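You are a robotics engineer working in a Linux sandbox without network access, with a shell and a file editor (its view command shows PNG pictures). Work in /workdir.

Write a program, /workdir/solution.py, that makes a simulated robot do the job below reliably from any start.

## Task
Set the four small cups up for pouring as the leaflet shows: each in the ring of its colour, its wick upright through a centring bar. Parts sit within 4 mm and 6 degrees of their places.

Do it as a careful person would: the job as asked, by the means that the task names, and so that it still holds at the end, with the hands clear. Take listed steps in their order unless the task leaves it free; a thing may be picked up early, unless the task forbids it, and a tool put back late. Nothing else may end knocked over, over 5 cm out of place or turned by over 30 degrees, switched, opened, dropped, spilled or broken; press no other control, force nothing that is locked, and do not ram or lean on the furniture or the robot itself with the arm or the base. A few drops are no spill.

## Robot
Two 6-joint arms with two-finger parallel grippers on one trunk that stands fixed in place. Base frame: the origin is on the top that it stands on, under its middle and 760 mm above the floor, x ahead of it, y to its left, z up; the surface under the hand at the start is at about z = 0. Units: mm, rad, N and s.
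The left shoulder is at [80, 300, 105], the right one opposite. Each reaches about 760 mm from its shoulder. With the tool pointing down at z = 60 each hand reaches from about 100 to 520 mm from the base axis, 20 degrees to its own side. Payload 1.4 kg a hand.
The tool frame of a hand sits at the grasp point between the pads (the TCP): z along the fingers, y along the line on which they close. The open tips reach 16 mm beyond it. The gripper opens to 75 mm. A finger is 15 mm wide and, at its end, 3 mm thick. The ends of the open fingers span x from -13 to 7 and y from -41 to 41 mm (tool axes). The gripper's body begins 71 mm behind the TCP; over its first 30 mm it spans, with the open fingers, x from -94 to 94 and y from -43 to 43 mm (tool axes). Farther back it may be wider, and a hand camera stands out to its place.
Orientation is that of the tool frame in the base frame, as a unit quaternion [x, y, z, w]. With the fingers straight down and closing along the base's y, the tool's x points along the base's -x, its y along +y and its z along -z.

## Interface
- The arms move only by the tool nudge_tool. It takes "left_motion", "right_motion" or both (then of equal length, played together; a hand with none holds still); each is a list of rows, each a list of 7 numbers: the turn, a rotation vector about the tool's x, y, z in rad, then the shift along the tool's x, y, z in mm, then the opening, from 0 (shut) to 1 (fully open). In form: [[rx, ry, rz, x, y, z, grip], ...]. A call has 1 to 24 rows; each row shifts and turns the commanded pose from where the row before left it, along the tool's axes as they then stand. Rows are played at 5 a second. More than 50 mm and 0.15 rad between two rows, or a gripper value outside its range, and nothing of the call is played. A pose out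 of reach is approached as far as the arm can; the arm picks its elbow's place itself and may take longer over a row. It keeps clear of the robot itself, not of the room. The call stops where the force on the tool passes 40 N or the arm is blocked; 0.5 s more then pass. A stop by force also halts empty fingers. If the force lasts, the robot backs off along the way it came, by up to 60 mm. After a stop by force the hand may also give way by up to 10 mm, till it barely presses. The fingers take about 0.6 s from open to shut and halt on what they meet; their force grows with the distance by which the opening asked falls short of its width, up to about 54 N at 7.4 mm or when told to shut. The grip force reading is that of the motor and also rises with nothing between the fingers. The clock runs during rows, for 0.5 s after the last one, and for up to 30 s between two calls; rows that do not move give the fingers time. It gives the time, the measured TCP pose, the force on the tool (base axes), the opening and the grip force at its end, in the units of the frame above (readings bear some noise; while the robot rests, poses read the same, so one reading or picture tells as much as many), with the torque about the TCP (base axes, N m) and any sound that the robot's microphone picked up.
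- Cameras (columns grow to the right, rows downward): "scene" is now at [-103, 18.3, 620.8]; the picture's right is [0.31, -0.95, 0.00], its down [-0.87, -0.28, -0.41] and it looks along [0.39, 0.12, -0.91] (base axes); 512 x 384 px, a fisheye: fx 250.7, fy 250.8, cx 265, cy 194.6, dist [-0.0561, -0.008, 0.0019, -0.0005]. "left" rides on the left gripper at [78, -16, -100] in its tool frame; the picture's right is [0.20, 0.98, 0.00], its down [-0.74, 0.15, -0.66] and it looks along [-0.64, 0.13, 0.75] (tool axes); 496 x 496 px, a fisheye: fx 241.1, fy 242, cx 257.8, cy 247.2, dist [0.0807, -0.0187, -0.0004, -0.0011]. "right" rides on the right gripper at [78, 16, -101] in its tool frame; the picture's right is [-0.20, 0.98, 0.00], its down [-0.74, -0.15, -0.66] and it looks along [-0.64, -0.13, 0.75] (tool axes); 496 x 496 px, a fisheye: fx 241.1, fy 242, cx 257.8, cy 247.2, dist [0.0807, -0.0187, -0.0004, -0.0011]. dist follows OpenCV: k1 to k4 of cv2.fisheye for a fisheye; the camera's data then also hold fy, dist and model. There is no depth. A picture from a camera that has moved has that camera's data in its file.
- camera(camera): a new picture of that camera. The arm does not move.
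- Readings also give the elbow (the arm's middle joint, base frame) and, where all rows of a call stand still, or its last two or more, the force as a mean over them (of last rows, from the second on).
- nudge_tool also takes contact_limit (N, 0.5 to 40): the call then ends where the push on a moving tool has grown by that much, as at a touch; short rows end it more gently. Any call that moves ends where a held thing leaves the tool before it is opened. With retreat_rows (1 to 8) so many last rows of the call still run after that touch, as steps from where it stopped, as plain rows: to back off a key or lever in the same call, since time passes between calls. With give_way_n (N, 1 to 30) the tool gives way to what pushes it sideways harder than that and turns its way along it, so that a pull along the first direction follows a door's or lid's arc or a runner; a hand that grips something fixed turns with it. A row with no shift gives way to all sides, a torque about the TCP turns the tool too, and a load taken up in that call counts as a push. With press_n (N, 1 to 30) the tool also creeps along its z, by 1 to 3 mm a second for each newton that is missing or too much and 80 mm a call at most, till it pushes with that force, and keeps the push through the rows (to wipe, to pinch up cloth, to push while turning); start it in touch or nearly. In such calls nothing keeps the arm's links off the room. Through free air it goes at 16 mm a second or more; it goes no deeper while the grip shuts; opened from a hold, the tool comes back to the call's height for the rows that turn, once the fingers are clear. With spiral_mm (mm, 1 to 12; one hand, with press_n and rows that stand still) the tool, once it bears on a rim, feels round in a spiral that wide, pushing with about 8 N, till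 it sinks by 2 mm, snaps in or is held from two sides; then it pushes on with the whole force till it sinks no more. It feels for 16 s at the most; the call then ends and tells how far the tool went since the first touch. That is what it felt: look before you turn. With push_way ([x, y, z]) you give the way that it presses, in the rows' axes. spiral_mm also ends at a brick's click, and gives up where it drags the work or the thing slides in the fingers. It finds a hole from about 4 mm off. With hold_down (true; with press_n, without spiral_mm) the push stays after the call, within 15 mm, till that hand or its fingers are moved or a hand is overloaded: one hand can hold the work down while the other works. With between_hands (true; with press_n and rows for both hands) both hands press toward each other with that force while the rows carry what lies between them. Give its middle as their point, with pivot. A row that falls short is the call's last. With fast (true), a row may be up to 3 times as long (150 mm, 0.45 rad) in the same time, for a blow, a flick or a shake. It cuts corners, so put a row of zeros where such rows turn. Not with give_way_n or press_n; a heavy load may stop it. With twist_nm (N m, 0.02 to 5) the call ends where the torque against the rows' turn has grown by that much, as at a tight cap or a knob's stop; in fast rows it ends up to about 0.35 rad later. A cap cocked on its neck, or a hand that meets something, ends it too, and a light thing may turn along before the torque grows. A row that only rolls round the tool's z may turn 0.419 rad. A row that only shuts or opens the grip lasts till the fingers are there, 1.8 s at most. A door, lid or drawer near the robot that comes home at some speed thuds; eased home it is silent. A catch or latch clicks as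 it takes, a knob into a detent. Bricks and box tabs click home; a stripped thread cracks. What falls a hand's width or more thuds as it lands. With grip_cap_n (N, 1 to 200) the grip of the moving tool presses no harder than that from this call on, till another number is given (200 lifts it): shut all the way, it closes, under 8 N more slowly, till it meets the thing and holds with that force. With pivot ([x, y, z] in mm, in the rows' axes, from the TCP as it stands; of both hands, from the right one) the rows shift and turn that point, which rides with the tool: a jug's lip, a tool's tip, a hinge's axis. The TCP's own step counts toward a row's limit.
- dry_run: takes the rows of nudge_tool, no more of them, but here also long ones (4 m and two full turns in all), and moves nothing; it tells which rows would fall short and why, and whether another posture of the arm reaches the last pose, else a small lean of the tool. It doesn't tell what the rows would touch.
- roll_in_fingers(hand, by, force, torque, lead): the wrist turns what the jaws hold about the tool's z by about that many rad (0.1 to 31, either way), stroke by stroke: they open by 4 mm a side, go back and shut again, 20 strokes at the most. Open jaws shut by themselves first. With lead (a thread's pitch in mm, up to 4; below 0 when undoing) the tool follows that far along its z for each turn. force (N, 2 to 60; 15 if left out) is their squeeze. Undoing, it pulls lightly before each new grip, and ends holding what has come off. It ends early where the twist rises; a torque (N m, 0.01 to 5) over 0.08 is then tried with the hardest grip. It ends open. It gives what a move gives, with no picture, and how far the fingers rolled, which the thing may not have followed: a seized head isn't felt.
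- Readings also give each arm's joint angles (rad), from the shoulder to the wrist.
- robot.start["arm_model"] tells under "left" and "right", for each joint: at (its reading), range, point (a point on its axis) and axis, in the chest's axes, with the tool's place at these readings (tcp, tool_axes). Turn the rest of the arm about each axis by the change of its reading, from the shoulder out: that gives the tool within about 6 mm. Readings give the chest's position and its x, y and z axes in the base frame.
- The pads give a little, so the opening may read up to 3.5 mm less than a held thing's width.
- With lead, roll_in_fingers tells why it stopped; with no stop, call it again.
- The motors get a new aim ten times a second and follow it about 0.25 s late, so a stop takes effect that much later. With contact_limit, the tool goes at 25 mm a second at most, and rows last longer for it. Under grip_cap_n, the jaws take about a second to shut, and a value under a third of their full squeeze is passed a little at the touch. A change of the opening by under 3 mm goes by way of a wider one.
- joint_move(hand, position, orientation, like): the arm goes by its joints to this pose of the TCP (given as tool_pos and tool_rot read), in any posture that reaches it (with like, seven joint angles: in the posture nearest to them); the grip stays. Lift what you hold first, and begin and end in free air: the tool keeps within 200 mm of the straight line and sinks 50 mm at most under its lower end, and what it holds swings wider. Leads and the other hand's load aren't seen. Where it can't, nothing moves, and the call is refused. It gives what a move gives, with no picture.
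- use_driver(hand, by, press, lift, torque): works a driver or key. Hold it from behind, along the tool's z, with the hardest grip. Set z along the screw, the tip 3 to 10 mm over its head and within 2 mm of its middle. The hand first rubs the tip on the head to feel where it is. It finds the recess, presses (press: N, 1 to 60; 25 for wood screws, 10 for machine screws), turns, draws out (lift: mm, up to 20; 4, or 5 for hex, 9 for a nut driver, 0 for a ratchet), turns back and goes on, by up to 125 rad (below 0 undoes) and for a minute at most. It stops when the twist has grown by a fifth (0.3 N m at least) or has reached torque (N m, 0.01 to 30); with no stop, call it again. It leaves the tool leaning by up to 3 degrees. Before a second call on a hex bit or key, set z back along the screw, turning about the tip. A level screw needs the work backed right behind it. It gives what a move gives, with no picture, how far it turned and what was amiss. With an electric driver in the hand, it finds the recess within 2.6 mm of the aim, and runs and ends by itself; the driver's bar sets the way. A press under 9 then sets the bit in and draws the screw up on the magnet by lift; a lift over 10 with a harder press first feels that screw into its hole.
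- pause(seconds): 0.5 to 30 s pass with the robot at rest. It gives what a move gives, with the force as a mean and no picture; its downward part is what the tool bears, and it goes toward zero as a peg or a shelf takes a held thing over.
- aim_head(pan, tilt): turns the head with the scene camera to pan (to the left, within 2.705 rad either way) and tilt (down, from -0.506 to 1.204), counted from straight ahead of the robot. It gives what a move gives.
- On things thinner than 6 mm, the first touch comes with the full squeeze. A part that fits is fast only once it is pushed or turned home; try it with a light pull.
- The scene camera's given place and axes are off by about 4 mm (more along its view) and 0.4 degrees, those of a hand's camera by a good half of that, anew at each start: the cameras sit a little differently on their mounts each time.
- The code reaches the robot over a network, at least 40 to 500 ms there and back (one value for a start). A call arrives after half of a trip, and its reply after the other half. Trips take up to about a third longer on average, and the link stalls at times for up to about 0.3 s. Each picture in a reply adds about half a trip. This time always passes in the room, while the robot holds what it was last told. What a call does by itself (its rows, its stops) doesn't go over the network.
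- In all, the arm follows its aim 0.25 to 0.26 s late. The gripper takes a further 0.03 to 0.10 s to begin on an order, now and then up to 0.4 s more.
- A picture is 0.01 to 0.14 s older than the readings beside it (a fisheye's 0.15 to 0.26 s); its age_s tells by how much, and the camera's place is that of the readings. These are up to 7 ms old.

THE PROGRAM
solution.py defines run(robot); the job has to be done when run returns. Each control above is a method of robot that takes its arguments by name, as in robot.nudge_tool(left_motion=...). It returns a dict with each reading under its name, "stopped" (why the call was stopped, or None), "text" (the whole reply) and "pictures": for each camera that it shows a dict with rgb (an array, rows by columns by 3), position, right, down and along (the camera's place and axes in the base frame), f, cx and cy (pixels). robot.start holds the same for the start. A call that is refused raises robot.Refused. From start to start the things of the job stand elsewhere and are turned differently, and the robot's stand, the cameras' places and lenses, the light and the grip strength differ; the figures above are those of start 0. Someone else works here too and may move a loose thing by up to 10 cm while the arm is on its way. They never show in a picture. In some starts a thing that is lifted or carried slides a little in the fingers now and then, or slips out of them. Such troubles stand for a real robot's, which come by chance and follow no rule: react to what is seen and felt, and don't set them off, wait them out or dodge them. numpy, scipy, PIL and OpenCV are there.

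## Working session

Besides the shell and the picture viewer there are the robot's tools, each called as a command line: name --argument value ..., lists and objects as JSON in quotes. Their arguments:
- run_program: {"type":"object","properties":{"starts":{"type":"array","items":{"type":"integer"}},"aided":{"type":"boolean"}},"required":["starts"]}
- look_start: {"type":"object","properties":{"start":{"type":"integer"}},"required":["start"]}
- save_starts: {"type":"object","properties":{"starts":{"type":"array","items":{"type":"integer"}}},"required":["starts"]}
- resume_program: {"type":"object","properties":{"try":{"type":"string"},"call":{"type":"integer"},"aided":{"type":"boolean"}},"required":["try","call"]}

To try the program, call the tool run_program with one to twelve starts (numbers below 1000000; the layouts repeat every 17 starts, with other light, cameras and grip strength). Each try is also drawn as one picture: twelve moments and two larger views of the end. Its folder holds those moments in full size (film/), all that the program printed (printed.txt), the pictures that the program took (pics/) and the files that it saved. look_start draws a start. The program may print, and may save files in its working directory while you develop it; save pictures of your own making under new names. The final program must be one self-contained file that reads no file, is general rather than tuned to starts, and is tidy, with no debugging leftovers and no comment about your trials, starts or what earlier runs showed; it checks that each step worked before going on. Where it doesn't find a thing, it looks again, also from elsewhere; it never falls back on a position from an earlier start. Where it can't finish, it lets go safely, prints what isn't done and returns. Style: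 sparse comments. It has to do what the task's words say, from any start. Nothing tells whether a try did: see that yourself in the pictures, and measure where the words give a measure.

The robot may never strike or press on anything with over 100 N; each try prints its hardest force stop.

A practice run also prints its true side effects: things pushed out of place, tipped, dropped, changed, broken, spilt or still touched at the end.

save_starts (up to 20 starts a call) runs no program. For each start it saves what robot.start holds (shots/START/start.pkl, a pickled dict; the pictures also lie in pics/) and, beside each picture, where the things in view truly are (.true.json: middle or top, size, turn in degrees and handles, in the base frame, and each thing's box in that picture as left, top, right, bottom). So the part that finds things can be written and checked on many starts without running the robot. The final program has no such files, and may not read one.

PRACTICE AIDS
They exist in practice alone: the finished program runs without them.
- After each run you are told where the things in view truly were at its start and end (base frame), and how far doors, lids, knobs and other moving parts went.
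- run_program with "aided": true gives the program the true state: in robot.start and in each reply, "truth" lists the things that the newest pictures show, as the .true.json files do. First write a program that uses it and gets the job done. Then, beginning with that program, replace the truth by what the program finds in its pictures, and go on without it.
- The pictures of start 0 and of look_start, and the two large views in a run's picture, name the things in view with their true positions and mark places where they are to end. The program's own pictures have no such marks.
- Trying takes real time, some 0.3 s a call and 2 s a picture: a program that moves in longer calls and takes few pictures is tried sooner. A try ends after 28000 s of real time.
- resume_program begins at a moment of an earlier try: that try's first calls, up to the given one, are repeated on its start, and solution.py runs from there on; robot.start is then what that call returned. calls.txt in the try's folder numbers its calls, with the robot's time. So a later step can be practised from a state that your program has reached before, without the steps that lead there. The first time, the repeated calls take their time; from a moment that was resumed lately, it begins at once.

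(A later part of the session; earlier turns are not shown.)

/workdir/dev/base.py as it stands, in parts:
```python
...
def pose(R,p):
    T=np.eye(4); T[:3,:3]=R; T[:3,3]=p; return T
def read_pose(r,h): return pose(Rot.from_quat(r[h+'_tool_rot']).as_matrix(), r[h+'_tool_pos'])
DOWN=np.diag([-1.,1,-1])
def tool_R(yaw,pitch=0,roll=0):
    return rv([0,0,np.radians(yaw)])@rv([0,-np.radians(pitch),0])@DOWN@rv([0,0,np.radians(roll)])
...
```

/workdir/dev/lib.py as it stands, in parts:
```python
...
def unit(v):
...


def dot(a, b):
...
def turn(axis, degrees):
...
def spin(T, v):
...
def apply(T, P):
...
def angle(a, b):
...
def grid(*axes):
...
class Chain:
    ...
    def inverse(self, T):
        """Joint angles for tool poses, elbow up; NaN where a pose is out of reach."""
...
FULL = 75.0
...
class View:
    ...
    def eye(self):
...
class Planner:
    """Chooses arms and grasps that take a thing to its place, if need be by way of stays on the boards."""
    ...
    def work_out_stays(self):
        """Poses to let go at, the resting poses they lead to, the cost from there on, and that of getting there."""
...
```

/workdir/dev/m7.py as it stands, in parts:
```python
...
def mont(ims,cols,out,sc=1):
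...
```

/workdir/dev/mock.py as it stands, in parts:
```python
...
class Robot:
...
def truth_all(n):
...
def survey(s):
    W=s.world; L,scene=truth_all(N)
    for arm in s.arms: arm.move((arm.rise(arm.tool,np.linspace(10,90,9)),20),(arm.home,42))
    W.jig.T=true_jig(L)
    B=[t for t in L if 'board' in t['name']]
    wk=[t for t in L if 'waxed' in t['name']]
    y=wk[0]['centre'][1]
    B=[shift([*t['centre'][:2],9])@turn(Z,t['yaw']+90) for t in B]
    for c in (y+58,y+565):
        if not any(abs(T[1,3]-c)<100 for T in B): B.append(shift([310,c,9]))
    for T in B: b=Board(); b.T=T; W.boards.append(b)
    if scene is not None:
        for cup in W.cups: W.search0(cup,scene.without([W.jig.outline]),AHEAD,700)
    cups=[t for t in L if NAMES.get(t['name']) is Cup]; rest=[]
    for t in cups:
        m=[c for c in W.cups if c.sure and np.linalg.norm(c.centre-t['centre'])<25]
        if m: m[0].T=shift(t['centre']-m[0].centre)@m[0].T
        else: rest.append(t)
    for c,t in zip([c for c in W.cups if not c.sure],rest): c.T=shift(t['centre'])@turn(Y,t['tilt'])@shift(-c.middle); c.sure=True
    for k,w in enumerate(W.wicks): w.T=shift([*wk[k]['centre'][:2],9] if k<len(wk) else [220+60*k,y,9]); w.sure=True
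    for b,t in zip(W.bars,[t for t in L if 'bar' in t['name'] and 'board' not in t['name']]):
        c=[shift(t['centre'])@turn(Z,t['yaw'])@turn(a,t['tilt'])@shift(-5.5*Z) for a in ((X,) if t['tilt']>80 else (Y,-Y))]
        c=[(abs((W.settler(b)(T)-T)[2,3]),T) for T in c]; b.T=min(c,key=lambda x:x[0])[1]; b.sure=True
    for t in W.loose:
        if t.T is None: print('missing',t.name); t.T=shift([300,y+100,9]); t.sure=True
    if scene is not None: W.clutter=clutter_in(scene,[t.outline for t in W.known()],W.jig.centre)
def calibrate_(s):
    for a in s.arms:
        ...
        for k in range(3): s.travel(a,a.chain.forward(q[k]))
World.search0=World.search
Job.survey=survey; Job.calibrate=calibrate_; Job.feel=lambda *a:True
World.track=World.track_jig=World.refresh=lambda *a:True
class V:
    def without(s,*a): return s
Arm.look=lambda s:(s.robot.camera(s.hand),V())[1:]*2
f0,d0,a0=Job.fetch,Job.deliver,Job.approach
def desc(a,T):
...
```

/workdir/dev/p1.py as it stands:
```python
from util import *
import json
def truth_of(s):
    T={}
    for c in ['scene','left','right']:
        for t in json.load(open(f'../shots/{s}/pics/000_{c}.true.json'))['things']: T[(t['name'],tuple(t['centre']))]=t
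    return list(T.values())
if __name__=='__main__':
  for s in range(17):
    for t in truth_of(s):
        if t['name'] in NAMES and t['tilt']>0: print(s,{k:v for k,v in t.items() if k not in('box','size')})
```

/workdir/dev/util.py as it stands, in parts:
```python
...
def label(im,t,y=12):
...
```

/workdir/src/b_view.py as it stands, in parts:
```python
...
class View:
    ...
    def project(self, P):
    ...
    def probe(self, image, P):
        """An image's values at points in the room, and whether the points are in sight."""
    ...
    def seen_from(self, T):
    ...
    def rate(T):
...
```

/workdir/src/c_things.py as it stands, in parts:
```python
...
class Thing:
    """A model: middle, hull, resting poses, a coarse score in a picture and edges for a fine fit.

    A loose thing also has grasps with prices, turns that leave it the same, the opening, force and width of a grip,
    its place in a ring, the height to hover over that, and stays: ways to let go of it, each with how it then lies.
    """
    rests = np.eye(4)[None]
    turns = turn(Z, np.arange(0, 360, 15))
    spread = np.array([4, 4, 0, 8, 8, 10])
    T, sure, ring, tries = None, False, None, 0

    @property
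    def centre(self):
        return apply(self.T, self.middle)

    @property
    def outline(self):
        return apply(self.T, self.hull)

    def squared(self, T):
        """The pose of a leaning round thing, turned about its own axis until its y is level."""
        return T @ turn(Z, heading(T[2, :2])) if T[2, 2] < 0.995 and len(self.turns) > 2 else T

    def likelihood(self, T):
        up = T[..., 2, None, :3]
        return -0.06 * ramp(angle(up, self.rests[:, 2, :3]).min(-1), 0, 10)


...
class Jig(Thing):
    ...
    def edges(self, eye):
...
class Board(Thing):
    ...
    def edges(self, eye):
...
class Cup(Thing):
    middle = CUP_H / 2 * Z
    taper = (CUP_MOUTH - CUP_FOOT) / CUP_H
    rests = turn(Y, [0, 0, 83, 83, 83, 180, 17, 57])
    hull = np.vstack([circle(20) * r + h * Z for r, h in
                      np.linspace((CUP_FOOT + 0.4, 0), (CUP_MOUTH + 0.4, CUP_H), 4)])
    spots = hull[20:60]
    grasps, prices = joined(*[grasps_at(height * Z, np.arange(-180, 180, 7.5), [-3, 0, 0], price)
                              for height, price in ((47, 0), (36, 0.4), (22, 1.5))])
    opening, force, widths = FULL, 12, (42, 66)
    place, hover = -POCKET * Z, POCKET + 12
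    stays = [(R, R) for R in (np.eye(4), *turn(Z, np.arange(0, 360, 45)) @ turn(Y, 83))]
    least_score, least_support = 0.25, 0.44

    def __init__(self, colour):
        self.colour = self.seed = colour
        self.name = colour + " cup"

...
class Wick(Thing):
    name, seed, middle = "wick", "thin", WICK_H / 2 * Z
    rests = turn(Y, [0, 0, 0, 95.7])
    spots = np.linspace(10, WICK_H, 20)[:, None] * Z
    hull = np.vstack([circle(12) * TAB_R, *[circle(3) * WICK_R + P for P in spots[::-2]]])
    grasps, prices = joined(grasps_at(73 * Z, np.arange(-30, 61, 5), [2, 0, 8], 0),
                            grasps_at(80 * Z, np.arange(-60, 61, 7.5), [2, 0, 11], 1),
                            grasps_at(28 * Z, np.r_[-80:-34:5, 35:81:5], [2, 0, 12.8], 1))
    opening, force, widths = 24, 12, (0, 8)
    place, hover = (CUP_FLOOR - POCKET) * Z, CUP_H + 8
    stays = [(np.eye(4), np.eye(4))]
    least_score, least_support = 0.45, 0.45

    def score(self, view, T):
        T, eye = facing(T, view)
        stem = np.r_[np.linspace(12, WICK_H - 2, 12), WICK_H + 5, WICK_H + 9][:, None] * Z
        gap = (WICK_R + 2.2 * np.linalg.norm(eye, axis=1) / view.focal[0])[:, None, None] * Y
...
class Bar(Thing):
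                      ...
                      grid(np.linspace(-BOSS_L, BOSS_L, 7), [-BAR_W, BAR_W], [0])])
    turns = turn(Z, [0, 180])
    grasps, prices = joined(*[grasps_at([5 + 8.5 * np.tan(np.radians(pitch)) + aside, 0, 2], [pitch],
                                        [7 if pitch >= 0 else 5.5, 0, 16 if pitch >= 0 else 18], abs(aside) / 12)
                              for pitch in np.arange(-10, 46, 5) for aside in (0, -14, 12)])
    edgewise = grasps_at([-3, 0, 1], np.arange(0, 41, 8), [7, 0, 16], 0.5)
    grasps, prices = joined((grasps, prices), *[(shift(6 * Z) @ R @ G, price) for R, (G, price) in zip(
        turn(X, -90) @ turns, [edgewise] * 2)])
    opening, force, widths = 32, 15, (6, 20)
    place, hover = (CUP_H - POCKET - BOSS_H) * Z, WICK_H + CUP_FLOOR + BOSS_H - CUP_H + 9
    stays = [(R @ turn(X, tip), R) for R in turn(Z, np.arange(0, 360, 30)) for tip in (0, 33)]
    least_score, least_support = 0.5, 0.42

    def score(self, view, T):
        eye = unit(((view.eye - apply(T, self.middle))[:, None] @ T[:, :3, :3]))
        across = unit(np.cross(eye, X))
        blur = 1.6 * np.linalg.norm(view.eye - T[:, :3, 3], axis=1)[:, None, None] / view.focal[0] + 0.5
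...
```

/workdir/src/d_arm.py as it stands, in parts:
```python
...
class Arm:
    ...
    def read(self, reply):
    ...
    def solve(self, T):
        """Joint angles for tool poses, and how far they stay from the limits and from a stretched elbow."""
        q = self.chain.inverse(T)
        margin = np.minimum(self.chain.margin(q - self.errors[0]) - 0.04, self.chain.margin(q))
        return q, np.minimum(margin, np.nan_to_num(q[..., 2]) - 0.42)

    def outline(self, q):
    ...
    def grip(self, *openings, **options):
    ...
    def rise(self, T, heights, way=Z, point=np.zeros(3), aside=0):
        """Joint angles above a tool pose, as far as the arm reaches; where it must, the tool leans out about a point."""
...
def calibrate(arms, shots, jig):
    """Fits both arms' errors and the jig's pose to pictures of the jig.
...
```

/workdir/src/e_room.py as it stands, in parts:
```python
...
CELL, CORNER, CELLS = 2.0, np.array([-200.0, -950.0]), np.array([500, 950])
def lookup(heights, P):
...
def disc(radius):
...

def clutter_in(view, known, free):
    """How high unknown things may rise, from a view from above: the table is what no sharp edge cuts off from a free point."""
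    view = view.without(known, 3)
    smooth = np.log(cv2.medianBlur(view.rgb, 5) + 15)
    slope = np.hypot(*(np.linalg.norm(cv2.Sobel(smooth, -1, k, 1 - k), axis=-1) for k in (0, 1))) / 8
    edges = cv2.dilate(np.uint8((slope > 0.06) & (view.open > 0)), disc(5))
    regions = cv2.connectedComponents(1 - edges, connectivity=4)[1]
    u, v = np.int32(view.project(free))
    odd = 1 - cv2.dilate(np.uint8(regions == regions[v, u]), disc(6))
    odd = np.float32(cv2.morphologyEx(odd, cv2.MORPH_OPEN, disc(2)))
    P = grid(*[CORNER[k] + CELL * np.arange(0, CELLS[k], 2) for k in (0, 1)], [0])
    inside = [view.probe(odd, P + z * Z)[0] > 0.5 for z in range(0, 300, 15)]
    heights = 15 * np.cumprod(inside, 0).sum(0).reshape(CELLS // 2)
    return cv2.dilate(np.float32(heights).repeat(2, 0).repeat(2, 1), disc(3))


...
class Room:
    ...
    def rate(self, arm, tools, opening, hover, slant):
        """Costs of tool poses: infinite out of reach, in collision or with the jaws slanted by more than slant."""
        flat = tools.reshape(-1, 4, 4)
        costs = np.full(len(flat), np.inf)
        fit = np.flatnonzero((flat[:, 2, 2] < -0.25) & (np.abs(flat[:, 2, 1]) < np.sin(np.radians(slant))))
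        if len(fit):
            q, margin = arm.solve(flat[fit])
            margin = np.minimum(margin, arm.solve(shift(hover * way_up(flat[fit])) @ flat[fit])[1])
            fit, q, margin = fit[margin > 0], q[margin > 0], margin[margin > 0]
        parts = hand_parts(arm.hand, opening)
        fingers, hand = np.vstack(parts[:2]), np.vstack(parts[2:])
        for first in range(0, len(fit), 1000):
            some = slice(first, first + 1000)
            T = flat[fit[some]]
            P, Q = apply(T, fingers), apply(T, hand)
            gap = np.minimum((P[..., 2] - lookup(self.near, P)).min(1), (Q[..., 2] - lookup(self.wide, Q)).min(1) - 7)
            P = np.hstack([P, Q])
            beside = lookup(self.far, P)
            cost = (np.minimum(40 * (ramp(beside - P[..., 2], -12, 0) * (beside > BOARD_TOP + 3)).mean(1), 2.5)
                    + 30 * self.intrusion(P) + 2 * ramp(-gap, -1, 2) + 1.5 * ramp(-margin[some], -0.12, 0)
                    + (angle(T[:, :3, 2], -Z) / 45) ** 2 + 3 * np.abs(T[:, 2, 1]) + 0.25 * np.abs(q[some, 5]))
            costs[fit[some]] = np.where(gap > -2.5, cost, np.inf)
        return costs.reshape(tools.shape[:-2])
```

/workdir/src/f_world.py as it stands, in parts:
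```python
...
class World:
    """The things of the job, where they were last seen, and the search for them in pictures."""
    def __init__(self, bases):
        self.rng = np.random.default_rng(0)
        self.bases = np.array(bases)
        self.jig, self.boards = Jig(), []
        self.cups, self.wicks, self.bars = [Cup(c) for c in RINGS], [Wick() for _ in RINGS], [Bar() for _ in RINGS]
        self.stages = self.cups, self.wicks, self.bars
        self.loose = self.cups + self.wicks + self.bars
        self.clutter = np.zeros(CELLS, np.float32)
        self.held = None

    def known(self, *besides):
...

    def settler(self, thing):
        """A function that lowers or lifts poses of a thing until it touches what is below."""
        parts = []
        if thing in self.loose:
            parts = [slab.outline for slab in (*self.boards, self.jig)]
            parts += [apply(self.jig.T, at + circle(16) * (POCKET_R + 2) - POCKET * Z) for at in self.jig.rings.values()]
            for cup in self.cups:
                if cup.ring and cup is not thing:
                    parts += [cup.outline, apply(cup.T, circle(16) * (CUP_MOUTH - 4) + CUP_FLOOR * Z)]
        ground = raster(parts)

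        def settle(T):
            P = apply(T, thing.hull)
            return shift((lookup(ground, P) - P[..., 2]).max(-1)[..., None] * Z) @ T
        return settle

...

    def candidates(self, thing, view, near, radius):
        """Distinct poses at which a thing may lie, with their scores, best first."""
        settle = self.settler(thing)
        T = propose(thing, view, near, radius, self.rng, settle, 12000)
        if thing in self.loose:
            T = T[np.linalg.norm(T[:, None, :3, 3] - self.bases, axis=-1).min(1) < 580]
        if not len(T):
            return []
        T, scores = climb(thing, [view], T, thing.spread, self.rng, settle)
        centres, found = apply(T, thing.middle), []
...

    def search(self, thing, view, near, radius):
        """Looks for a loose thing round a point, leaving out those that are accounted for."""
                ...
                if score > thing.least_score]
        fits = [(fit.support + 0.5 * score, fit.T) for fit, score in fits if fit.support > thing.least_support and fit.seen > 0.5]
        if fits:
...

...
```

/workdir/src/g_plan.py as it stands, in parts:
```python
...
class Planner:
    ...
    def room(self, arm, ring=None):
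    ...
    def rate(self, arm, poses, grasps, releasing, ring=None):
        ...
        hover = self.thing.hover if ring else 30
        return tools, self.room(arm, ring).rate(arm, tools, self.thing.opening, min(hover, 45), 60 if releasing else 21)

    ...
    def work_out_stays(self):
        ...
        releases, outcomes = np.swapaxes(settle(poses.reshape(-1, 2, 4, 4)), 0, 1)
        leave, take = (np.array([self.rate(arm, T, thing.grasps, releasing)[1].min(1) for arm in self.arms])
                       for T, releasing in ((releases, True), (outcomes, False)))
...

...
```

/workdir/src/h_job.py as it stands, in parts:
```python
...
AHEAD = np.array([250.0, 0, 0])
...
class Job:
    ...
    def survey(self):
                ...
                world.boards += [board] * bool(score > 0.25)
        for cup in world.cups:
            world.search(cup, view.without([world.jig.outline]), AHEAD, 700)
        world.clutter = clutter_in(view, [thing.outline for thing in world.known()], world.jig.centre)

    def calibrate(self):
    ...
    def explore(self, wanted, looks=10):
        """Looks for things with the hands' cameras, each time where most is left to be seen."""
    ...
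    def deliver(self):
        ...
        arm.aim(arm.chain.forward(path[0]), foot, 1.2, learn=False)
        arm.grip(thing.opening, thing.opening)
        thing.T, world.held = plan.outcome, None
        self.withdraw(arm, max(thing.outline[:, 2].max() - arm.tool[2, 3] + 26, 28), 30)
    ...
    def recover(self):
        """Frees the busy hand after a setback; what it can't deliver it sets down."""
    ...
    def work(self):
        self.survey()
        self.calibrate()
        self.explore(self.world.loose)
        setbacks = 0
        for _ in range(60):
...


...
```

```bash
cd /workdir/dev; (OMP_NUM_THREADS=1 python mock.py 1 2 3 4 5 6 7 8 > /tmp/a.txt 2>&1 &) ; OMP_NUM_THREADS=1 python mock.py 9 10 11 12 13 14 15 16 > /tmp/b.txt 2>&1; sleep 20; cat /tmp/a.txt /tmp/b.txt | grep -v "tilt  0 c [01]\.\|viewpoints" | cut -c1-190
```

```text
== 1
all cups, wicks and bars are in place
sim 430s calls 172 pics 72 cpu 18
== 2
 pink c->pi tilt 83 c 5.5 l [487. 455.  27.] r454 lean7 j6 88 j7 -19 m0.33 => stay tilt83 c5.4 l [301. -68.  36.] r440 lean7 j6 83 j7 -75 m0.30
 pink c->pi tilt 83 c 2.1 r [297. -72.  34.] r329 lean38 j6 89 j7 -1 m0.62 => FINAL c1.3 r [187.  77.  56.] r398 lean45 j6 134 j7 -77 m0.43
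all cups, wicks and bars are in place
sim 514s calls 198 pics 78 cpu 27
== 3
 green ->gr tilt 43 c26.6 l [584. 190.  47.] r536 lean58 j6 112 j7 14 m1.12 => FINAL c0.3 l [226. 167.  53.] r213 lean15 j6 91 j7 2 m0.68
 blue c->bl tilt 85 c 6.8 l [493. 379.  24.] r440 lean20 j6 85 j7 -13 m0.77 => stay tilt83 c5.8 l [317. -39.  34.] r426 lean22 j6 68 j7 -85 m0.37
 blue c->bl tilt 83 c 2.2 r [305. -51.  34.] r350 lean38 j6 90 j7 0 m0.69 => FINAL c1.4 r [318.  70.  56.] r452 lean45 j6 46 j7 101 m0.25
 orange->or tilt  5 c 0.4 l [378. 299.  56.] r319 lean3 j6 90 j7 25 m0.33 => FINAL c0.2 l [320. 162.  54.] r294 lean7 j6 87 j7 21 m0.29
 bar   ->gr tilt 15 c 1.3 r [ 193. -129.   23.] r217 lean10 j6 99 j7 71 m0.62 => FINAL c0.4 r [229. 174.  86.] r503 lean25 j6 82 j7 -17 m0.51
 bar   ->pi tilt  0 c 4.0 r [ 369. -269.   20.] r310 lean30 j6 69 j7 -41 m0.75 => FINAL c0.5 r [225.  66.  86.] r401 lean30 j6 78 j7 -22 m0.83
 bar   ->bl tilt 15 c 1.0 r [ 456. -218.   22.] r405 lean0 j6 90 j7 -45 m0.35 => FINAL c0.4 r [320.  78.  86.] r459 lean15 j6 82 j7 -32 m0.29
all cups, wicks and bars are in place
sim 476s calls 186 pics 78 cpu 81
== 4
 pink c->pi tilt 87 c 5.9 l [408. 253.  26.] r351 lean5 j6 85 j7 -79 m0.51 => stay tilt83 c5.3 l [349.  30.  36.] r396 lean1 j6 90 j7 82 m0.39
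 pink c->pi tilt 83 c 1.9 r [349.  30.  34.] r439 lean46 j6 93 j7 3 m0.91 => FINAL c0.9 r [ 196. -259.   56.] r142 lean37 j6 64 j7 39 m0.27
 green ->gr tilt 16 c 0.8 l [460.  78.  51.] r458 lean14 j6 96 j7 22 m0.44 => FINAL c0.6 l [ 191. -165.   53.] r483 lean30 j6 94 j7 7 m0.88
 orange->or tilt  6 c 0.3 r [208.  11.  56.] r344 lean2 j6 89 j7 42 m0.33 => FINAL c0.1 r [ 283. -164.   54.] r261 lean7 j6 90 j7 -1 m0.32
 bar   ->gr tilt 16 c 0.5 r [ 181. -461.   30.] r201 lean11 j6 81 j7 -54 m0.63 => FINAL c0.2 r [ 191. -156.   86.] r194 lean5 j6 93 j7 -35 m0.28
 bar   ->or tilt  0 c20.9 r [ 499. -511.   20.] r487 lean30 j6 105 j7 29 m0.89 => FINAL c0.7 r [ 285. -155.   86.] r268 lean30 j6 62 j7 -66 m0.54
no way to take the bar
no way to take the bar
no way to take the bar
no way to take the bar
no way to take the bar
no way to take the bar
no way to take the bar
no way to take the bar
no way to take the bar
no way to take the bar
no way to take the bar
no way to take the bar
no way to take the bar
not in place: bar
sim 494s calls 189 pics 72 cpu 291
== 5
missing pink cup
 pink c->pi tilt 79 c 6.0 l [328. 223.  26.] r279 lean3 j6 93 j7 -59 m0.54 => stay tilt83 c5.4 l [243. 136.  35.] r246 lean1 j6 90 j7 77 m0.55
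 pink c->pi tilt 83 c 2.0 r [236. 129.  34.] r464 lean46 j6 109 j7 20 m1.08 => FINAL c0.9 r [ 209. -218.   56.] r170 lean38 j6 117 j7 -42 m0.29
 orange->or tilt 16 c 0.6 r [165. -10.  55.] r309 lean9 j6 98 j7 63 m0.49 => FINAL c0.1 r [ 309. -134.   54.] r300 lean8 j6 90 j7 -3 m0.27
 bar   ->bl tilt  0 c 2.4 r [ 497. -551.   19.] r504 lean40 j6 66 j7 -32 m1.08 => FINAL c1.1 r [ 303. -218.   85.] r256 lean40 j6 50 j7 -79 m0.49
all cups, wicks and bars are in place
sim 486s calls 190 pics 78 cpu 36
== 10
 bar   ->or tilt  6 c 3.7 r [ 402. -262.   23.] r344 lean46 j6 113 j7 24 m0.56 => FINAL c1.5 r [282. 181.  85.] r529 lean40 j6 83 j7 -9 m0.96
no way to take the bar
no way to take the bar
no way to take the bar
no way to take the bar
no way to take the bar
no way to take the bar
no way to take the bar
no way to take the bar
no way to take the bar
no way to take the bar
no way to take the bar
no way to take the bar
no way to take the bar
not in place: bar
sim 481s calls 178 pics 66 cpu 240
== 11
 pink c->pi tilt 82 c 3.2 l [365. 539.  28.] r387 lean26 j6 65 j7 38 m0.32 => FINAL c1.9 l [208.  65.  51.] r277 lean60 j6 123 j7 22 m0.20
 green ->gr tilt 81 c30.0 l [478. 365.  22.] r423 lean39 j6 76 j7 -18 m0.97 => stay tilt83 c6.2 l [250. 459.  31.] r248 lean37 j6 54 j7 -102 m0.23
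 green ->gr tilt 83 c 2.1 l [268. 441.  38.] r251 lean46 j6 124 j7 -41 m0.23 => FINAL c0.9 l [191. 159.  52.] r192 lean37 j6 101 j7 15 m0.34
 orange->or tilt  5 c 0.4 l [264. 290.  56.] r204 lean3 j6 89 j7 32 m0.42 => FINAL c0.2 l [283. 176.  54.] r255 lean7 j6 92 j7 -17 m0.34
 bar   ->bl tilt  0 c 3.1 r [ 421. -105.   28.] r410 lean45 j6 109 j7 21 m0.83 => FINAL c1.2 r [300.  88.  85.] r456 lean45 j6 57 j7 -40 m0.92
all cups, wicks and bars are in place
sim 523s calls 197 pics 78 cpu 43
== 12
 blue c->bl tilt 17 c 0.3 l [213. 462.  52.] r223 lean10 j6 96 j7 -36 m0.38 => FINAL c0.1 l [292.  61.  54.] r333 lean8 j6 90 j7 -1 m0.53
all cups, wicks and bars are in place
sim 442s calls 174 pics 72 cpu 22
== 13
 pink c->pi tilt 79 c29.2 l [481. 439.  21.] r443 lean41 j6 77 j7 -15 m1.02 => stay tilt83 c6.6 l [247. 451.  31.] r240 lean37 j6 62 j7 -45 m0.46
 pink c->pi tilt 83 c 2.8 l [271. 451.  37.] r259 lean23 j6 100 j7 -24 m0.19 => FINAL c1.9 l [159.  88.  51.] r234 lean60 j6 129 j7 27 m0.13
 orange->or tilt  5 c 0.4 l [299. 326.  56.] r240 lean2 j6 88 j7 48 m0.44 => FINAL c0.1 l [283. 132.  54.] r279 lean8 j6 89 j7 9 m0.30
 green ->gr tilt 18 c 0.7 l [153. 290.  51.] r94 lean4 j6 89 j7 10 m0.32 => FINAL c0.6 l [200. 169.  55.] r192 lean23 j6 68 j7 80 m0.48
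all cups, wicks and bars are in place
sim 472s calls 185 pics 78 cpu 57
== 14
 pink c->pi tilt 81 c 3.2 l [329. 532.  28.] r355 lean25 j6 68 j7 22 m0.21 => FINAL c2.0 l [171.  76.  51.] r250 lean60 j6 118 j7 18 m0.11
 green ->gr tilt 87 c 5.6 l [506. 432.  25.] r465 lean11 j6 88 j7 -11 m0.42 => stay tilt83 c5.5 l [263. 435.  36.] r243 lean15 j6 76 j7 -78 m0.57
 orange->or tilt  5 c 0.3 l [233. 296.  56.] r173 lean3 j6 90 j7 27 m0.41 => FINAL c0.2 l [285. 140.  54.] r276 lean8 j6 88 j7 16 m0.31
 green ->gr tilt 83 c 2.1 l [263. 434.  38.] r244 lean46 j6 123 j7 -40 m0.23 => FINAL c0.9 l [196. 166.  52.] r190 lean37 j6 102 j7 17 m0.33
 bar   ->pi tilt  0 c 2.7 r [ 497. -224.   19.] r443 lean45 j6 102 j7 12 m0.93 => FINAL c1.0 r [174.  82.  85.] r398 lean45 j6 89 j7 -1 m0.87
not in place: bar
sim 497s calls 186 pics 72 cpu 47
== 15
 pink c->pi tilt  5 c 0.6 l [413. 148.  55.] r384 lean18 j6 91 j7 7 m0.70 => FINAL c0.4 l [ 204. -196.   53.] r517 lean22 j6 90 j7 -0 m0.53
 blue c->bl tilt 82 c 5.9 r [125.   3.  28.] r310 lean16 j6 75 j7 67 m0.48 => stay tilt83 c5.3 r [ 240. -354.   37.] r188 lean14 j6 85 j7 19 m0.37
 blue c->bl tilt 83 c 2.1 r [ 241. -354.   34.] r189 lean38 j6 115 j7 36 m0.30 => FINAL c1.3 r [ 298. -195.   56.] r260 lean45 j6 50 j7 58 m0.39
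 orange->or tilt 81 c 2.4 l [125.  96.  26.] r214 lean36 j6 126 j7 91 m0.44 => FINAL c1.4 l [ 296. -105.   56.] r468 lean45 j6 45 j7 86 m0.40
 bar   ->bl tilt 18 c 1.2 r [ 450. -450.   25.] r418 lean17 j6 84 j7 -20 m0.71 => FINAL c0.9 r [ 299. -190.   85.] r263 lean35 j6 56 j7 -77 m0.48
all cups, wicks and bars are in place
sim 479s calls 186 pics 78 cpu 56
== 16
 blue c->bl tilt 80 c 8.0 l [121. 298.  29.] r61 lean32 j6 91 j7 -2 m0.29 => no free way for the left arm
no free way for the left arm
Traceback (most recent call last):
  File "/workdir/dev/mock.py", line 81, in <module>
    print('==',N); r=Robot(N); t=time.time(); run(r); print(f'sim {r.t:.0f}s calls {r.calls} pics {r.pics} cpu {time.time()-t:.0f}')
                                              ~~~^^^
  File "/workdir/dev/lib.py", line 1524, in run
    job.work()
    ~~~~~~~~^^
  File "/workdir/dev/lib.py", line 1511, in work
    if not self.step():
           ~~~~~~~~~^^
  File "/workdir/dev/lib.py", line 1489, in step
    moves = self.next_moves()
  File "/workdir/dev/lib.py", line 1470, in next_moves
    self.explore(free)
    ~~~~~~~~~~~~^^^^^^
  File "/workdir/dev/lib.py", line 1340, in explore
    if thing.seed not in absent and not world.search(thing, view, view.eye, 450):
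                                                                  ^^^^^^^^
AttributeError: 'V' object has no attribute 'eye'
```

```bash
cd /workdir/dev; cat /tmp/a.txt | sed -n '/== 5/,$p' | grep -v "tilt  0 c [01]\.\|viewpoints" | cut -c1-170; cat > p2.py <<'E'
import mock
from mock import *
ims=[]
for n in (4,11,13,3):
    mock.N=n; r=Robot(n); j=Job(r); j.survey(); W=j.world
    L,v=truth_all(n); c=W.clutter
    top=v.probe(v.rgb,grid(*[CORNER[k]+CELL*np.arange(CELLS[k]) for k in (0,1)],[0]))[0].reshape(*CELLS,3)
    top[...,0]=np.where(c>0,np.minimum(100+c/2,255),top[...,0]); top[...,1:]*=np.where(c>0,.7,1)[...,None]
    ims.append(label(np.ascontiguousarray(np.uint8(top)[::-1,::-1]),str(n)))
    if n==4:
        b=[b for b in W.bars if b.T[2,2]<.5][0]; p=Planner(W,j.arms,b,'blue'); a=j.arms[1]
        print(b.T); tools,c=p.rate(a,b.T[None],b.grasps,False); print(c[0][:,-12:]); print(tools[0,:,-12:,2,2])
        p.work_out_stays(); print(p.stays[3][:,-12:]); print(p.stays[2][:24])
mont(ims,2,'m.png',1)
E
python p2.py
```

```text
== 5
missing pink cup
all cups, wicks and bars are in place
sim 437s calls 172 pics 72 cpu 25
== 6
 blue c->bl tilt 82 c 5.9 l [133.  -9.  27.] r317 lean8 j6 82 j7 -93 m0.40 => stay tilt83 c5.3 l [273.  23.  36.] r349 lean7 j6 86 j7 -35 m0.55
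 blue c->bl tilt 83 c 2.1 r [273.  17.  34.] r382 lean38 j6 66 j7 -34 m0.92 => FINAL c1.2 r [ 267. -205.   56.] r228 lean45 j6 52 j7 50 m0.33
all cups, wicks and bars are in place
sim 486s calls 189 pics 78 cpu 53
== 7
 blue c->bl tilt 83 c 2.1 l [188. 221.  29.] r151 lean45 j6 53 j7 49 m0.38 => FINAL c0.9 l [ 317. -211.   52.] r572 lean38 j6 74 j7 -22 m0.57
 bar   ->gr tilt 18 c 0.6 r [ 164. -428.   23.] r165 lean13 j6 78 j7 70 m0.49 => FINAL c0.2 r [ 218. -113.   85.] r245 lean5 j6 87 j7 -39 m0.40
all cups, wicks and bars are in place
sim 442s calls 172 pics 72 cpu 40
== 8
all cups, wicks and bars are in place
sim 470s calls 180 pics 72 cpu 35
[[   0.99    0.     -0.12  323.67]
 [  -0.12    0.     -0.99 -548.54]
 [   0.      1.      0.      8.  ]
 [   0.      0.      0.      1.  ]]
[[inf inf inf inf inf inf inf inf inf inf inf inf]
 [inf inf inf inf inf inf inf inf inf inf inf inf]]
[[-1.   -0.99 -0.96 -0.91 -0.85 -0.77 -1.   -0.99 -0.96 -0.91 -0.85 -0.77]
 [ 1.    0.99  0.96  0.91  0.85  0.77  1.    0.99  0.96  0.91  0.85  0.77]]
[[inf inf inf inf inf inf inf inf inf inf inf inf]
 [inf inf inf inf inf inf inf inf inf inf inf inf]]
[3.49 3.49 3.38 3.38 3.34 3.34 3.46 3.46 3.74 3.74 3.61 3.61 3.49 3.49 3.38 3.38 3.34 3.34 3.46 3.46 3.74 3.74 3.61 3.61]
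```

View /workdir/dev/m.png

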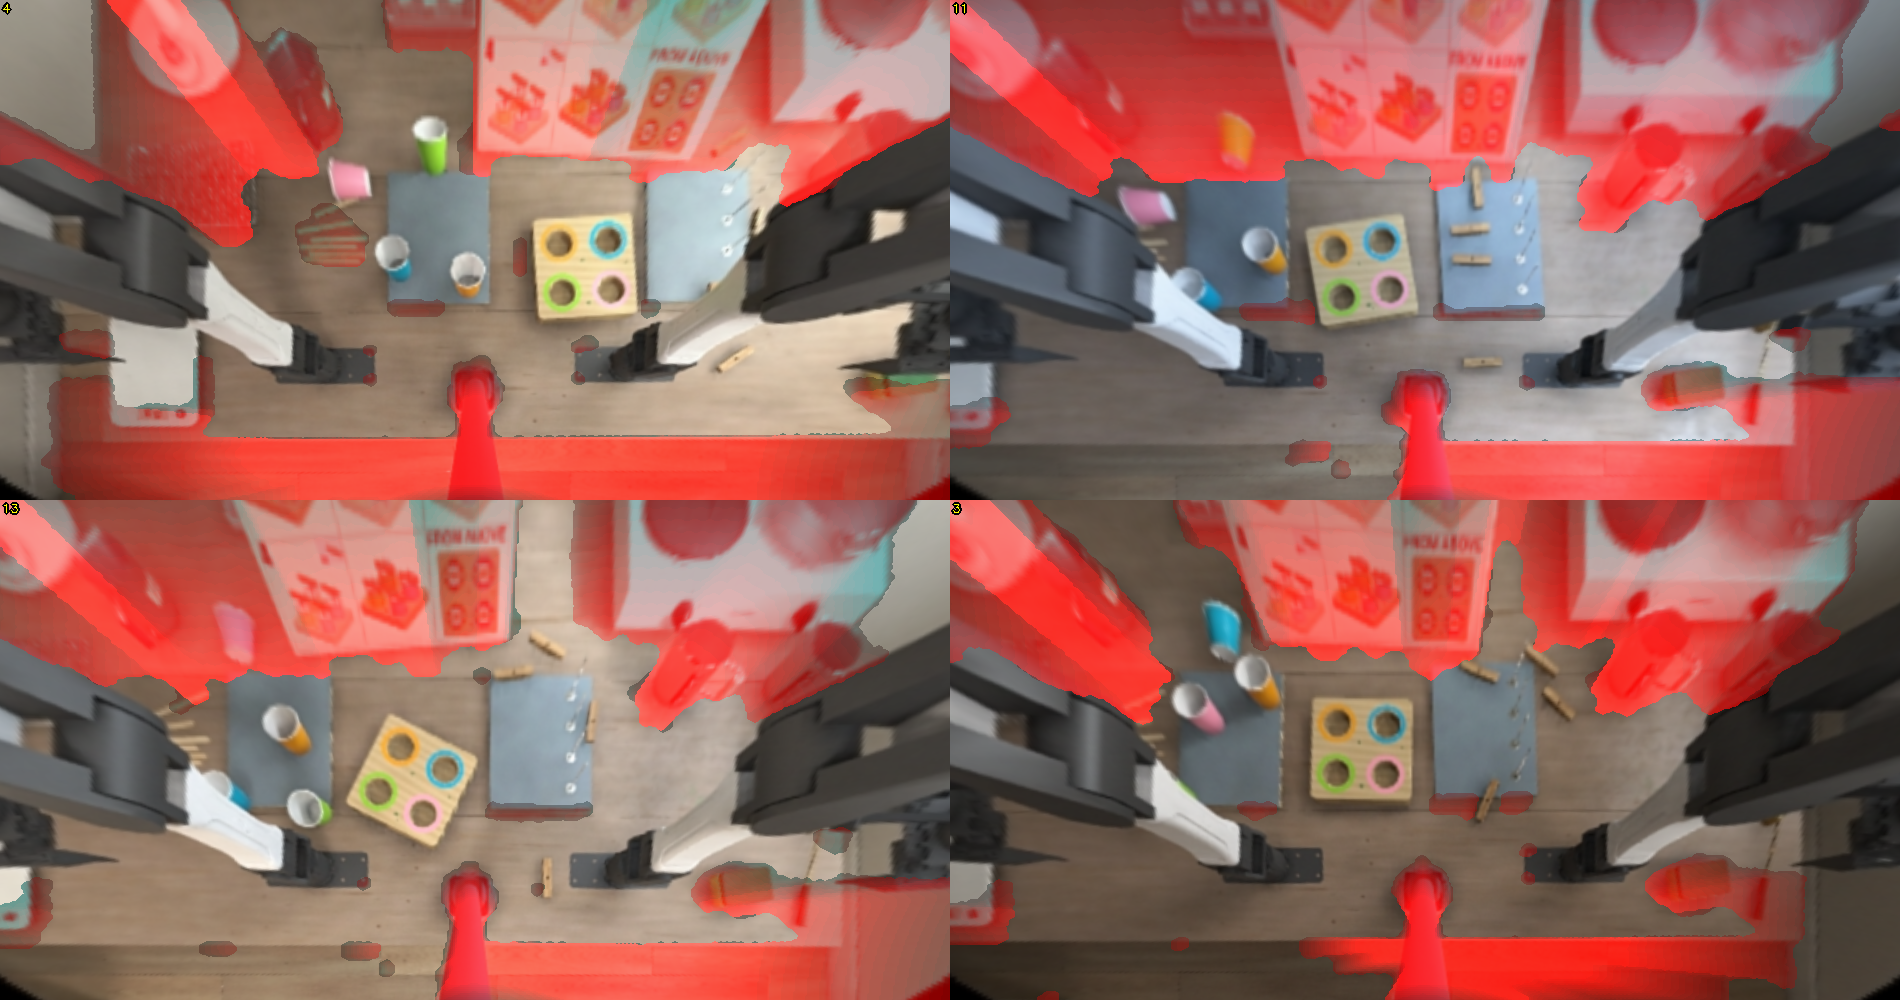

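```bash
cd /workdir && cat > dev/sub.py <<'E'
def sub(p,*pairs):
    p='/workdir/'+p; s=open(p).read()
    for a,b in pairs:
        assert a in s,(p,a)
        s=s.replace(a,b)
    open(p,'w').write(s)
E
cd dev; python - <<'E'
from sub import sub
sub('src/e_room.py',
('''def clutter_in(view, known, free):
    """How high unknown things may rise, from a view from above: the table is what no sharp edge cuts off from a free point."""
    view = view.without(known, 3)
    smooth = np.log(cv2.medianBlur(view.rgb, 5) + 15)
''','''def clutter_in(view, known):
    """How high unknown things may rise. The table is what no sharp edge in the view cuts off from a known thing."""
    view = view.without([thing.outline for thing in known], 4)
    smooth = np.log(cv2.medianBlur(cv2.morphologyEx(view.rgb, cv2.MORPH_CLOSE, disc(1)), 5) + 15)
'''),
('''    u, v = np.int32(view.project(free))
    odd = 1 - cv2.dilate(np.uint8(regions == regions[v, u]), disc(6))
''','''    u, v = np.int32(np.clip(view.project(np.array([thing.centre for thing in known])), 0, np.array(edges.shape[::-1]) - 1)).T
    odd = 1 - cv2.dilate(np.uint8(np.isin(regions, regions[v, u]) & (regions > 0)), disc(6))
'''),
('(angle(T[:, :3, 2], -Z) / 45) ** 2','(angle(T[:, :3, 2], -Z) / 42) ** 3'))
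sub('src/d_arm.py',
('''        """Joint angles for tool poses, and how far they stay from the limits and from a stretched elbow."""
        q = self.chain.inverse(T)
        margin = np.minimum(self.chain.margin(q - self.errors[0]) - 0.04, self.chain.margin(q))
        return q, np.minimum(margin, np.nan_to_num(q[..., 2]) - 0.42)
''','''        """Joint angles for tool poses, and their margin to the limits, a stretched elbow and the upper arm."""
        chain = self.chain
        q = chain.inverse(T)
        swing = turn(chain.axis[0], np.degrees(np.nan_to_num(q[..., 0]) - chain.zero[0]))
        lift = turn(chain.axis[1], np.degrees(np.nan_to_num(q[..., 1]) - chain.zero[1]))
        upper = unit(spin(swing @ lift, chain.point[2] - chain.point[1]))
        camera = apply(T, self.mount[:3, 3] - 10 * Z) - chain.base - spin(swing, chain.point[1] - chain.base)
        gap = np.linalg.norm(camera - upper * np.maximum(dot(camera, upper), 0)[..., None], axis=-1)
        return q, np.min([chain.margin(q - self.errors[0]) - 0.04, chain.margin(q), np.nan_to_num(q[..., 2]) - 0.42,
                          (gap - 58) / 100], 0)
'''))
sub('src/c_things.py',
('opening, force, widths = FULL, 12, (42, 66)','opening, parting, force, widths = FULL, FULL, 12, (40, 66)'),
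('opening, force, widths = 24, 12, (0, 8)','opening, parting, force, widths = 24, 20, 12, (0, 8)'),
('opening, force, widths = 32, 15, (6, 20)','opening, parting, force, widths = 32, 25, 15, (6, 20)'),
('the opening, force and width of a grip,','openings before and after a grip, its force and width,'))
sub('src/g_plan.py',
('''        return tools, self.room(arm, ring).rate(arm, tools, self.thing.opening, min(hover, 45), 60 if releasing else 21)''',
'''        opening, slant = (self.thing.parting, 60) if releasing else (self.thing.opening, 21)
        return tools, self.room(arm, ring).rate(arm, tools, opening, min(hover, 45), slant)'''),
('''        leave, take =''','''        releases[:, 2, 3] += 5 * (angle(releases[:, :3, 2], outcomes[:, :3, 2]) > 1)
        leave, take ='''))
sub('src/h_job.py',
('''        for cup in world.cups:
            world.search(cup, view.without([world.jig.outline]), AHEAD, 700)
        world.clutter = clutter_in(view, [thing.outline for thing in world.known()], world.jig.centre)
''','''        world.map_clutter(view)
        for cup in world.cups:
            world.search(cup, view.without([world.jig.outline]), AHEAD, 700)
        world.map_clutter(view)
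        return view
'''),
('''        self.survey()
        self.calibrate()
        self.explore(self.world.loose)
''','''        view = self.survey()
        self.calibrate()
        self.explore(self.world.loose)
        self.world.map_clutter(view.seen_from(self.head_error @ view.T))
'''),
('''        arm.grip(thing.opening, thing.opening)
        thing.T, world.held''','''        arm.grip(thing.parting, thing.parting)
        thing.T, world.held'''))
sub('src/f_world.py',
('''        self.clutter = np.zeros(CELLS, np.float32)
''','''        self.clutter = self.depth = np.zeros(CELLS, np.float32)
'''),
('''    def settler(self''','''    def map_clutter(self, view):
        self.clutter = clutter_in(view, self.known())
        self.depth = CELL * cv2.distanceTransform(np.uint8(self.clutter > 0), cv2.DIST_L2, 3)

    def settler(self'''),
('''            T = T[np.linalg.norm(T[:, None, :3, 3] - self.bases, axis=-1).min(1) < 580]
''','''            T = T[self.plausible(apply(T, thing.middle))]
'''),
('''    def candidates(''','''    def plausible(self, P):
        """Whether loose things can be at these points: within reach, and neither on the robot nor deep in clutter."""
        reach = np.linalg.norm(P[..., None, :] - self.bases, axis=-1).min(-1)
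        return (reach < 580) & (reach > 55) & (np.linalg.norm(P[..., :2], axis=-1) > 55) & (lookup(self.depth, P) < 60)

    def candidates('''),
('''if fit.support > thing.least_support and fit.seen > 0.5]''','''
                if fit.support > thing.least_support + 0.04 and fit.seen > 0.5 and self.plausible(apply(fit.T, thing.middle))]'''))
sub('dev/mock.py',("    if scene is not None: W.clutter=clutter_in(scene,[t.outline for t in W.known()],W.jig.centre)\n","    if scene is not None: World.map0(W,scene)\n    return V()\n"),
("    if scene is not None:\n        for cup","    if scene is not None:\n        World.map0(W,scene)\n        for cup"),
("World.search0=World.search\n","World.search0=World.search; World.map0=World.map_clutter; World.map_clutter=lambda *a:0\n"),
("    def without(s,*a): return s\n","    T=np.eye(4)\n    def without(s,*a): return s\n    def seen_from(s,*a): return s\n"),
("f0,d0,a0=","r0=Job.recover\ndef recover(s): raise SystemExit\nJob.recover=recover\nf0,d0,a0="))
E
cd ..; ./build.sh; cd dev; (OMP_NUM_THREADS=1 python mock.py 3 4 10 > /tmp/a.txt 2>&1 &) ; OMP_NUM_THREADS=1 python mock.py 11 13 16 > /tmp/b.txt 2>&1; sleep 30; cat /tmp/a.txt /tmp/b.txt | grep -v "tilt  0 c [01]\.\|viewpoints" | cut -c1-190
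```

```text
== 11
 pink c->pi tilt 82 c 4.1 l [365. 539.  29.] r387 lean32 j6 61 j7 34 m0.16 => FINAL c2.1 l [208.  66.  52.] r277 lean53 j6 100 j7 8 m0.26
 green ->gr tilt 81 c 5.8 l [501. 361.  27.] r445 lean9 j6 87 j7 -18 m0.43 => stay tilt83 c5.8 l [267. 442.  36.] r251 lean7 j6 83 j7 -74 m0.56
 green ->gr tilt 83 c 2.4 l [268. 441.  38.] r251 lean46 j6 124 j7 -41 m0.23 => FINAL c1.0 l [190. 158.  52.] r192 lean37 j6 113 j7 34 m0.38
 orange->or tilt  5 c 0.3 l [264. 290.  56.] r204 lean3 j6 89 j7 32 m0.42 => FINAL c0.2 l [283. 176.  54.] r255 lean7 j6 92 j7 -17 m0.34
 bar   ->bl tilt  0 c 2.3 r [ 422. -105.   29.] r411 lean30 j6 102 j7 22 m1.04 => FINAL c0.5 r [300.  89.  86.] r457 lean30 j6 69 j7 -42 m0.62
all cups, wicks and bars are in place
sim 503s calls 193 pics 78 cpu 38
== 13
 pink c->pi tilt 79 c 6.0 l [505. 439.  27.] r466 lean19 j6 85 j7 -15 m0.65 => stay tilt83 c5.8 l [249. 460.  36.] r248 lean15 j6 104 j7 95 m0.37
 pink c->pi tilt 83 c 2.4 l [249. 460.  38.] r248 lean38 j6 56 j7 59 m0.46 => FINAL c1.4 l [159.  89.  52.] r233 lean45 j6 83 j7 -7 m0.27
 orange->or tilt  5 c 0.3 l [299. 326.  56.] r240 lean2 j6 88 j7 48 m0.44 => FINAL c0.1 l [283. 132.  54.] r279 lean8 j6 89 j7 9 m0.30
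 green ->gr tilt 18 c 1.2 l [154. 288.  51.] r94 lean11 j6 79 j7 17 m0.11 => FINAL c0.5 l [200. 169.  55.] r192 lean23 j6 68 j7 80 m0.48
```

```bash
sleep 45; cat /tmp/a.txt /tmp/b.txt | grep -v "tilt  0 c [01]\.\|viewpoints" | cut -c1-190 | grep -v "^ [pgo].*tilt [ 1]"; pgrep -af mock
```

```text
== 3
 blue c->bl tilt109 c 5.7 l [473. 380.  19.] r421 lean19 j6 86 j7 -13 m0.79 => stay tilt83 c5.9 l [293. 392.  37.] r250 lean10 j6 93 j7 22 m0.38
 blue c->bl tilt 83 c 2.4 l [293. 392.  34.] r251 lean46 j6 114 j7 26 m0.31 => FINAL c1.0 l [318.  66.  56.] r348 lean37 j6 54 j7 75 m0.45
 bar   ->gr tilt 15 c 0.7 l [ 193. -129.   23.] r449 lean5 j6 94 j7 47 m0.30 => FINAL c0.3 l [228. 156.  86.] r221 lean20 j6 74 j7 -53 m0.49
 bar   ->pi tilt  0 c 3.8 r [ 369. -269.   20.] r310 lean30 j6 69 j7 -41 m0.75 => FINAL c0.5 r [225.  66.  86.] r401 lean30 j6 78 j7 -22 m0.83
 bar   ->bl tilt 15 c 0.5 r [ 456. -218.   22.] r405 lean5 j6 86 j7 -46 m0.44 => FINAL c0.2 r [320.  78.  86.] r458 lean20 j6 79 j7 -32 m0.43
all cups, wicks and bars are in place
sim 472s calls 188 pics 78 cpu 41
== 4
 pink c->pi tilt 87 c 6.1 l [408. 253.  26.] r351 lean5 j6 85 j7 -79 m0.51 => stay tilt83 c5.5 l [349.  30.  36.] r396 lean1 j6 90 j7 82 m0.39
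 pink c->pi tilt 83 c 2.2 r [349.  30.  34.] r439 lean38 j6 93 j7 4 m1.06 => FINAL c1.4 r [ 196. -259.   56.] r142 lean45 j6 57 j7 40 m0.30
 bar   ->gr tilt 16 c 0.4 r [ 181. -461.   30.] r201 lean11 j6 81 j7 -54 m0.63 => FINAL c0.2 r [ 191. -156.   86.] r194 lean5 j6 93 j7 -35 m0.28
 bar   ->or tilt 90 c 9.8 r [ 325. -555.   26.] r367 lean8 j6 85 j7 -35 m0.57 => stay tilt0 c8.4 r [298.  -2.  33.] r381 lean57 j6 147 j7 10 m0.50
all cups, wicks and bars are in place
sim 524s calls 207 pics 84 cpu 52
== 10
 bar   ->or tilt 90 c11.5 l [456. -50.  26.] r529 lean24 j6 73 j7 -44 m0.39 => stay tilt0 c8.8 l [351. 405.  33.] r309 lean60 j6 31 j7 5 m0.47
 bar   ->bl tilt  6 c 3.3 r [ 402. -262.   23.] r344 lean46 j6 113 j7 24 m0.56 => FINAL c0.9 r [257.  90.  85.] r437 lean40 j6 81 j7 -11 m1.11
all cups, wicks and bars are in place
sim 535s calls 201 pics 78 cpu 37
== 11
 pink c->pi tilt 82 c 4.1 l [365. 539.  29.] r387 lean32 j6 61 j7 34 m0.16 => FINAL c2.1 l [208.  66.  52.] r277 lean53 j6 100 j7 8 m0.26
 green ->gr tilt 81 c 5.8 l [501. 361.  27.] r445 lean9 j6 87 j7 -18 m0.43 => stay tilt83 c5.8 l [267. 442.  36.] r251 lean7 j6 83 j7 -74 m0.56
 green ->gr tilt 83 c 2.4 l [268. 441.  38.] r251 lean46 j6 124 j7 -41 m0.23 => FINAL c1.0 l [190. 158.  52.] r192 lean37 j6 113 j7 34 m0.38
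 bar   ->bl tilt  0 c 2.3 r [ 422. -105.   29.] r411 lean30 j6 102 j7 22 m1.04 => FINAL c0.5 r [300.  89.  86.] r457 lean30 j6 69 j7 -42 m0.62
all cups, wicks and bars are in place
sim 503s calls 193 pics 78 cpu 38
== 13
 pink c->pi tilt 79 c 6.0 l [505. 439.  27.] r466 lean19 j6 85 j7 -15 m0.65 => stay tilt83 c5.8 l [249. 460.  36.] r248 lean15 j6 104 j7 95 m0.37
 pink c->pi tilt 83 c 2.4 l [249. 460.  38.] r248 lean38 j6 56 j7 59 m0.46 => FINAL c1.4 l [159.  89.  52.] r233 lean45 j6 83 j7 -7 m0.27
```

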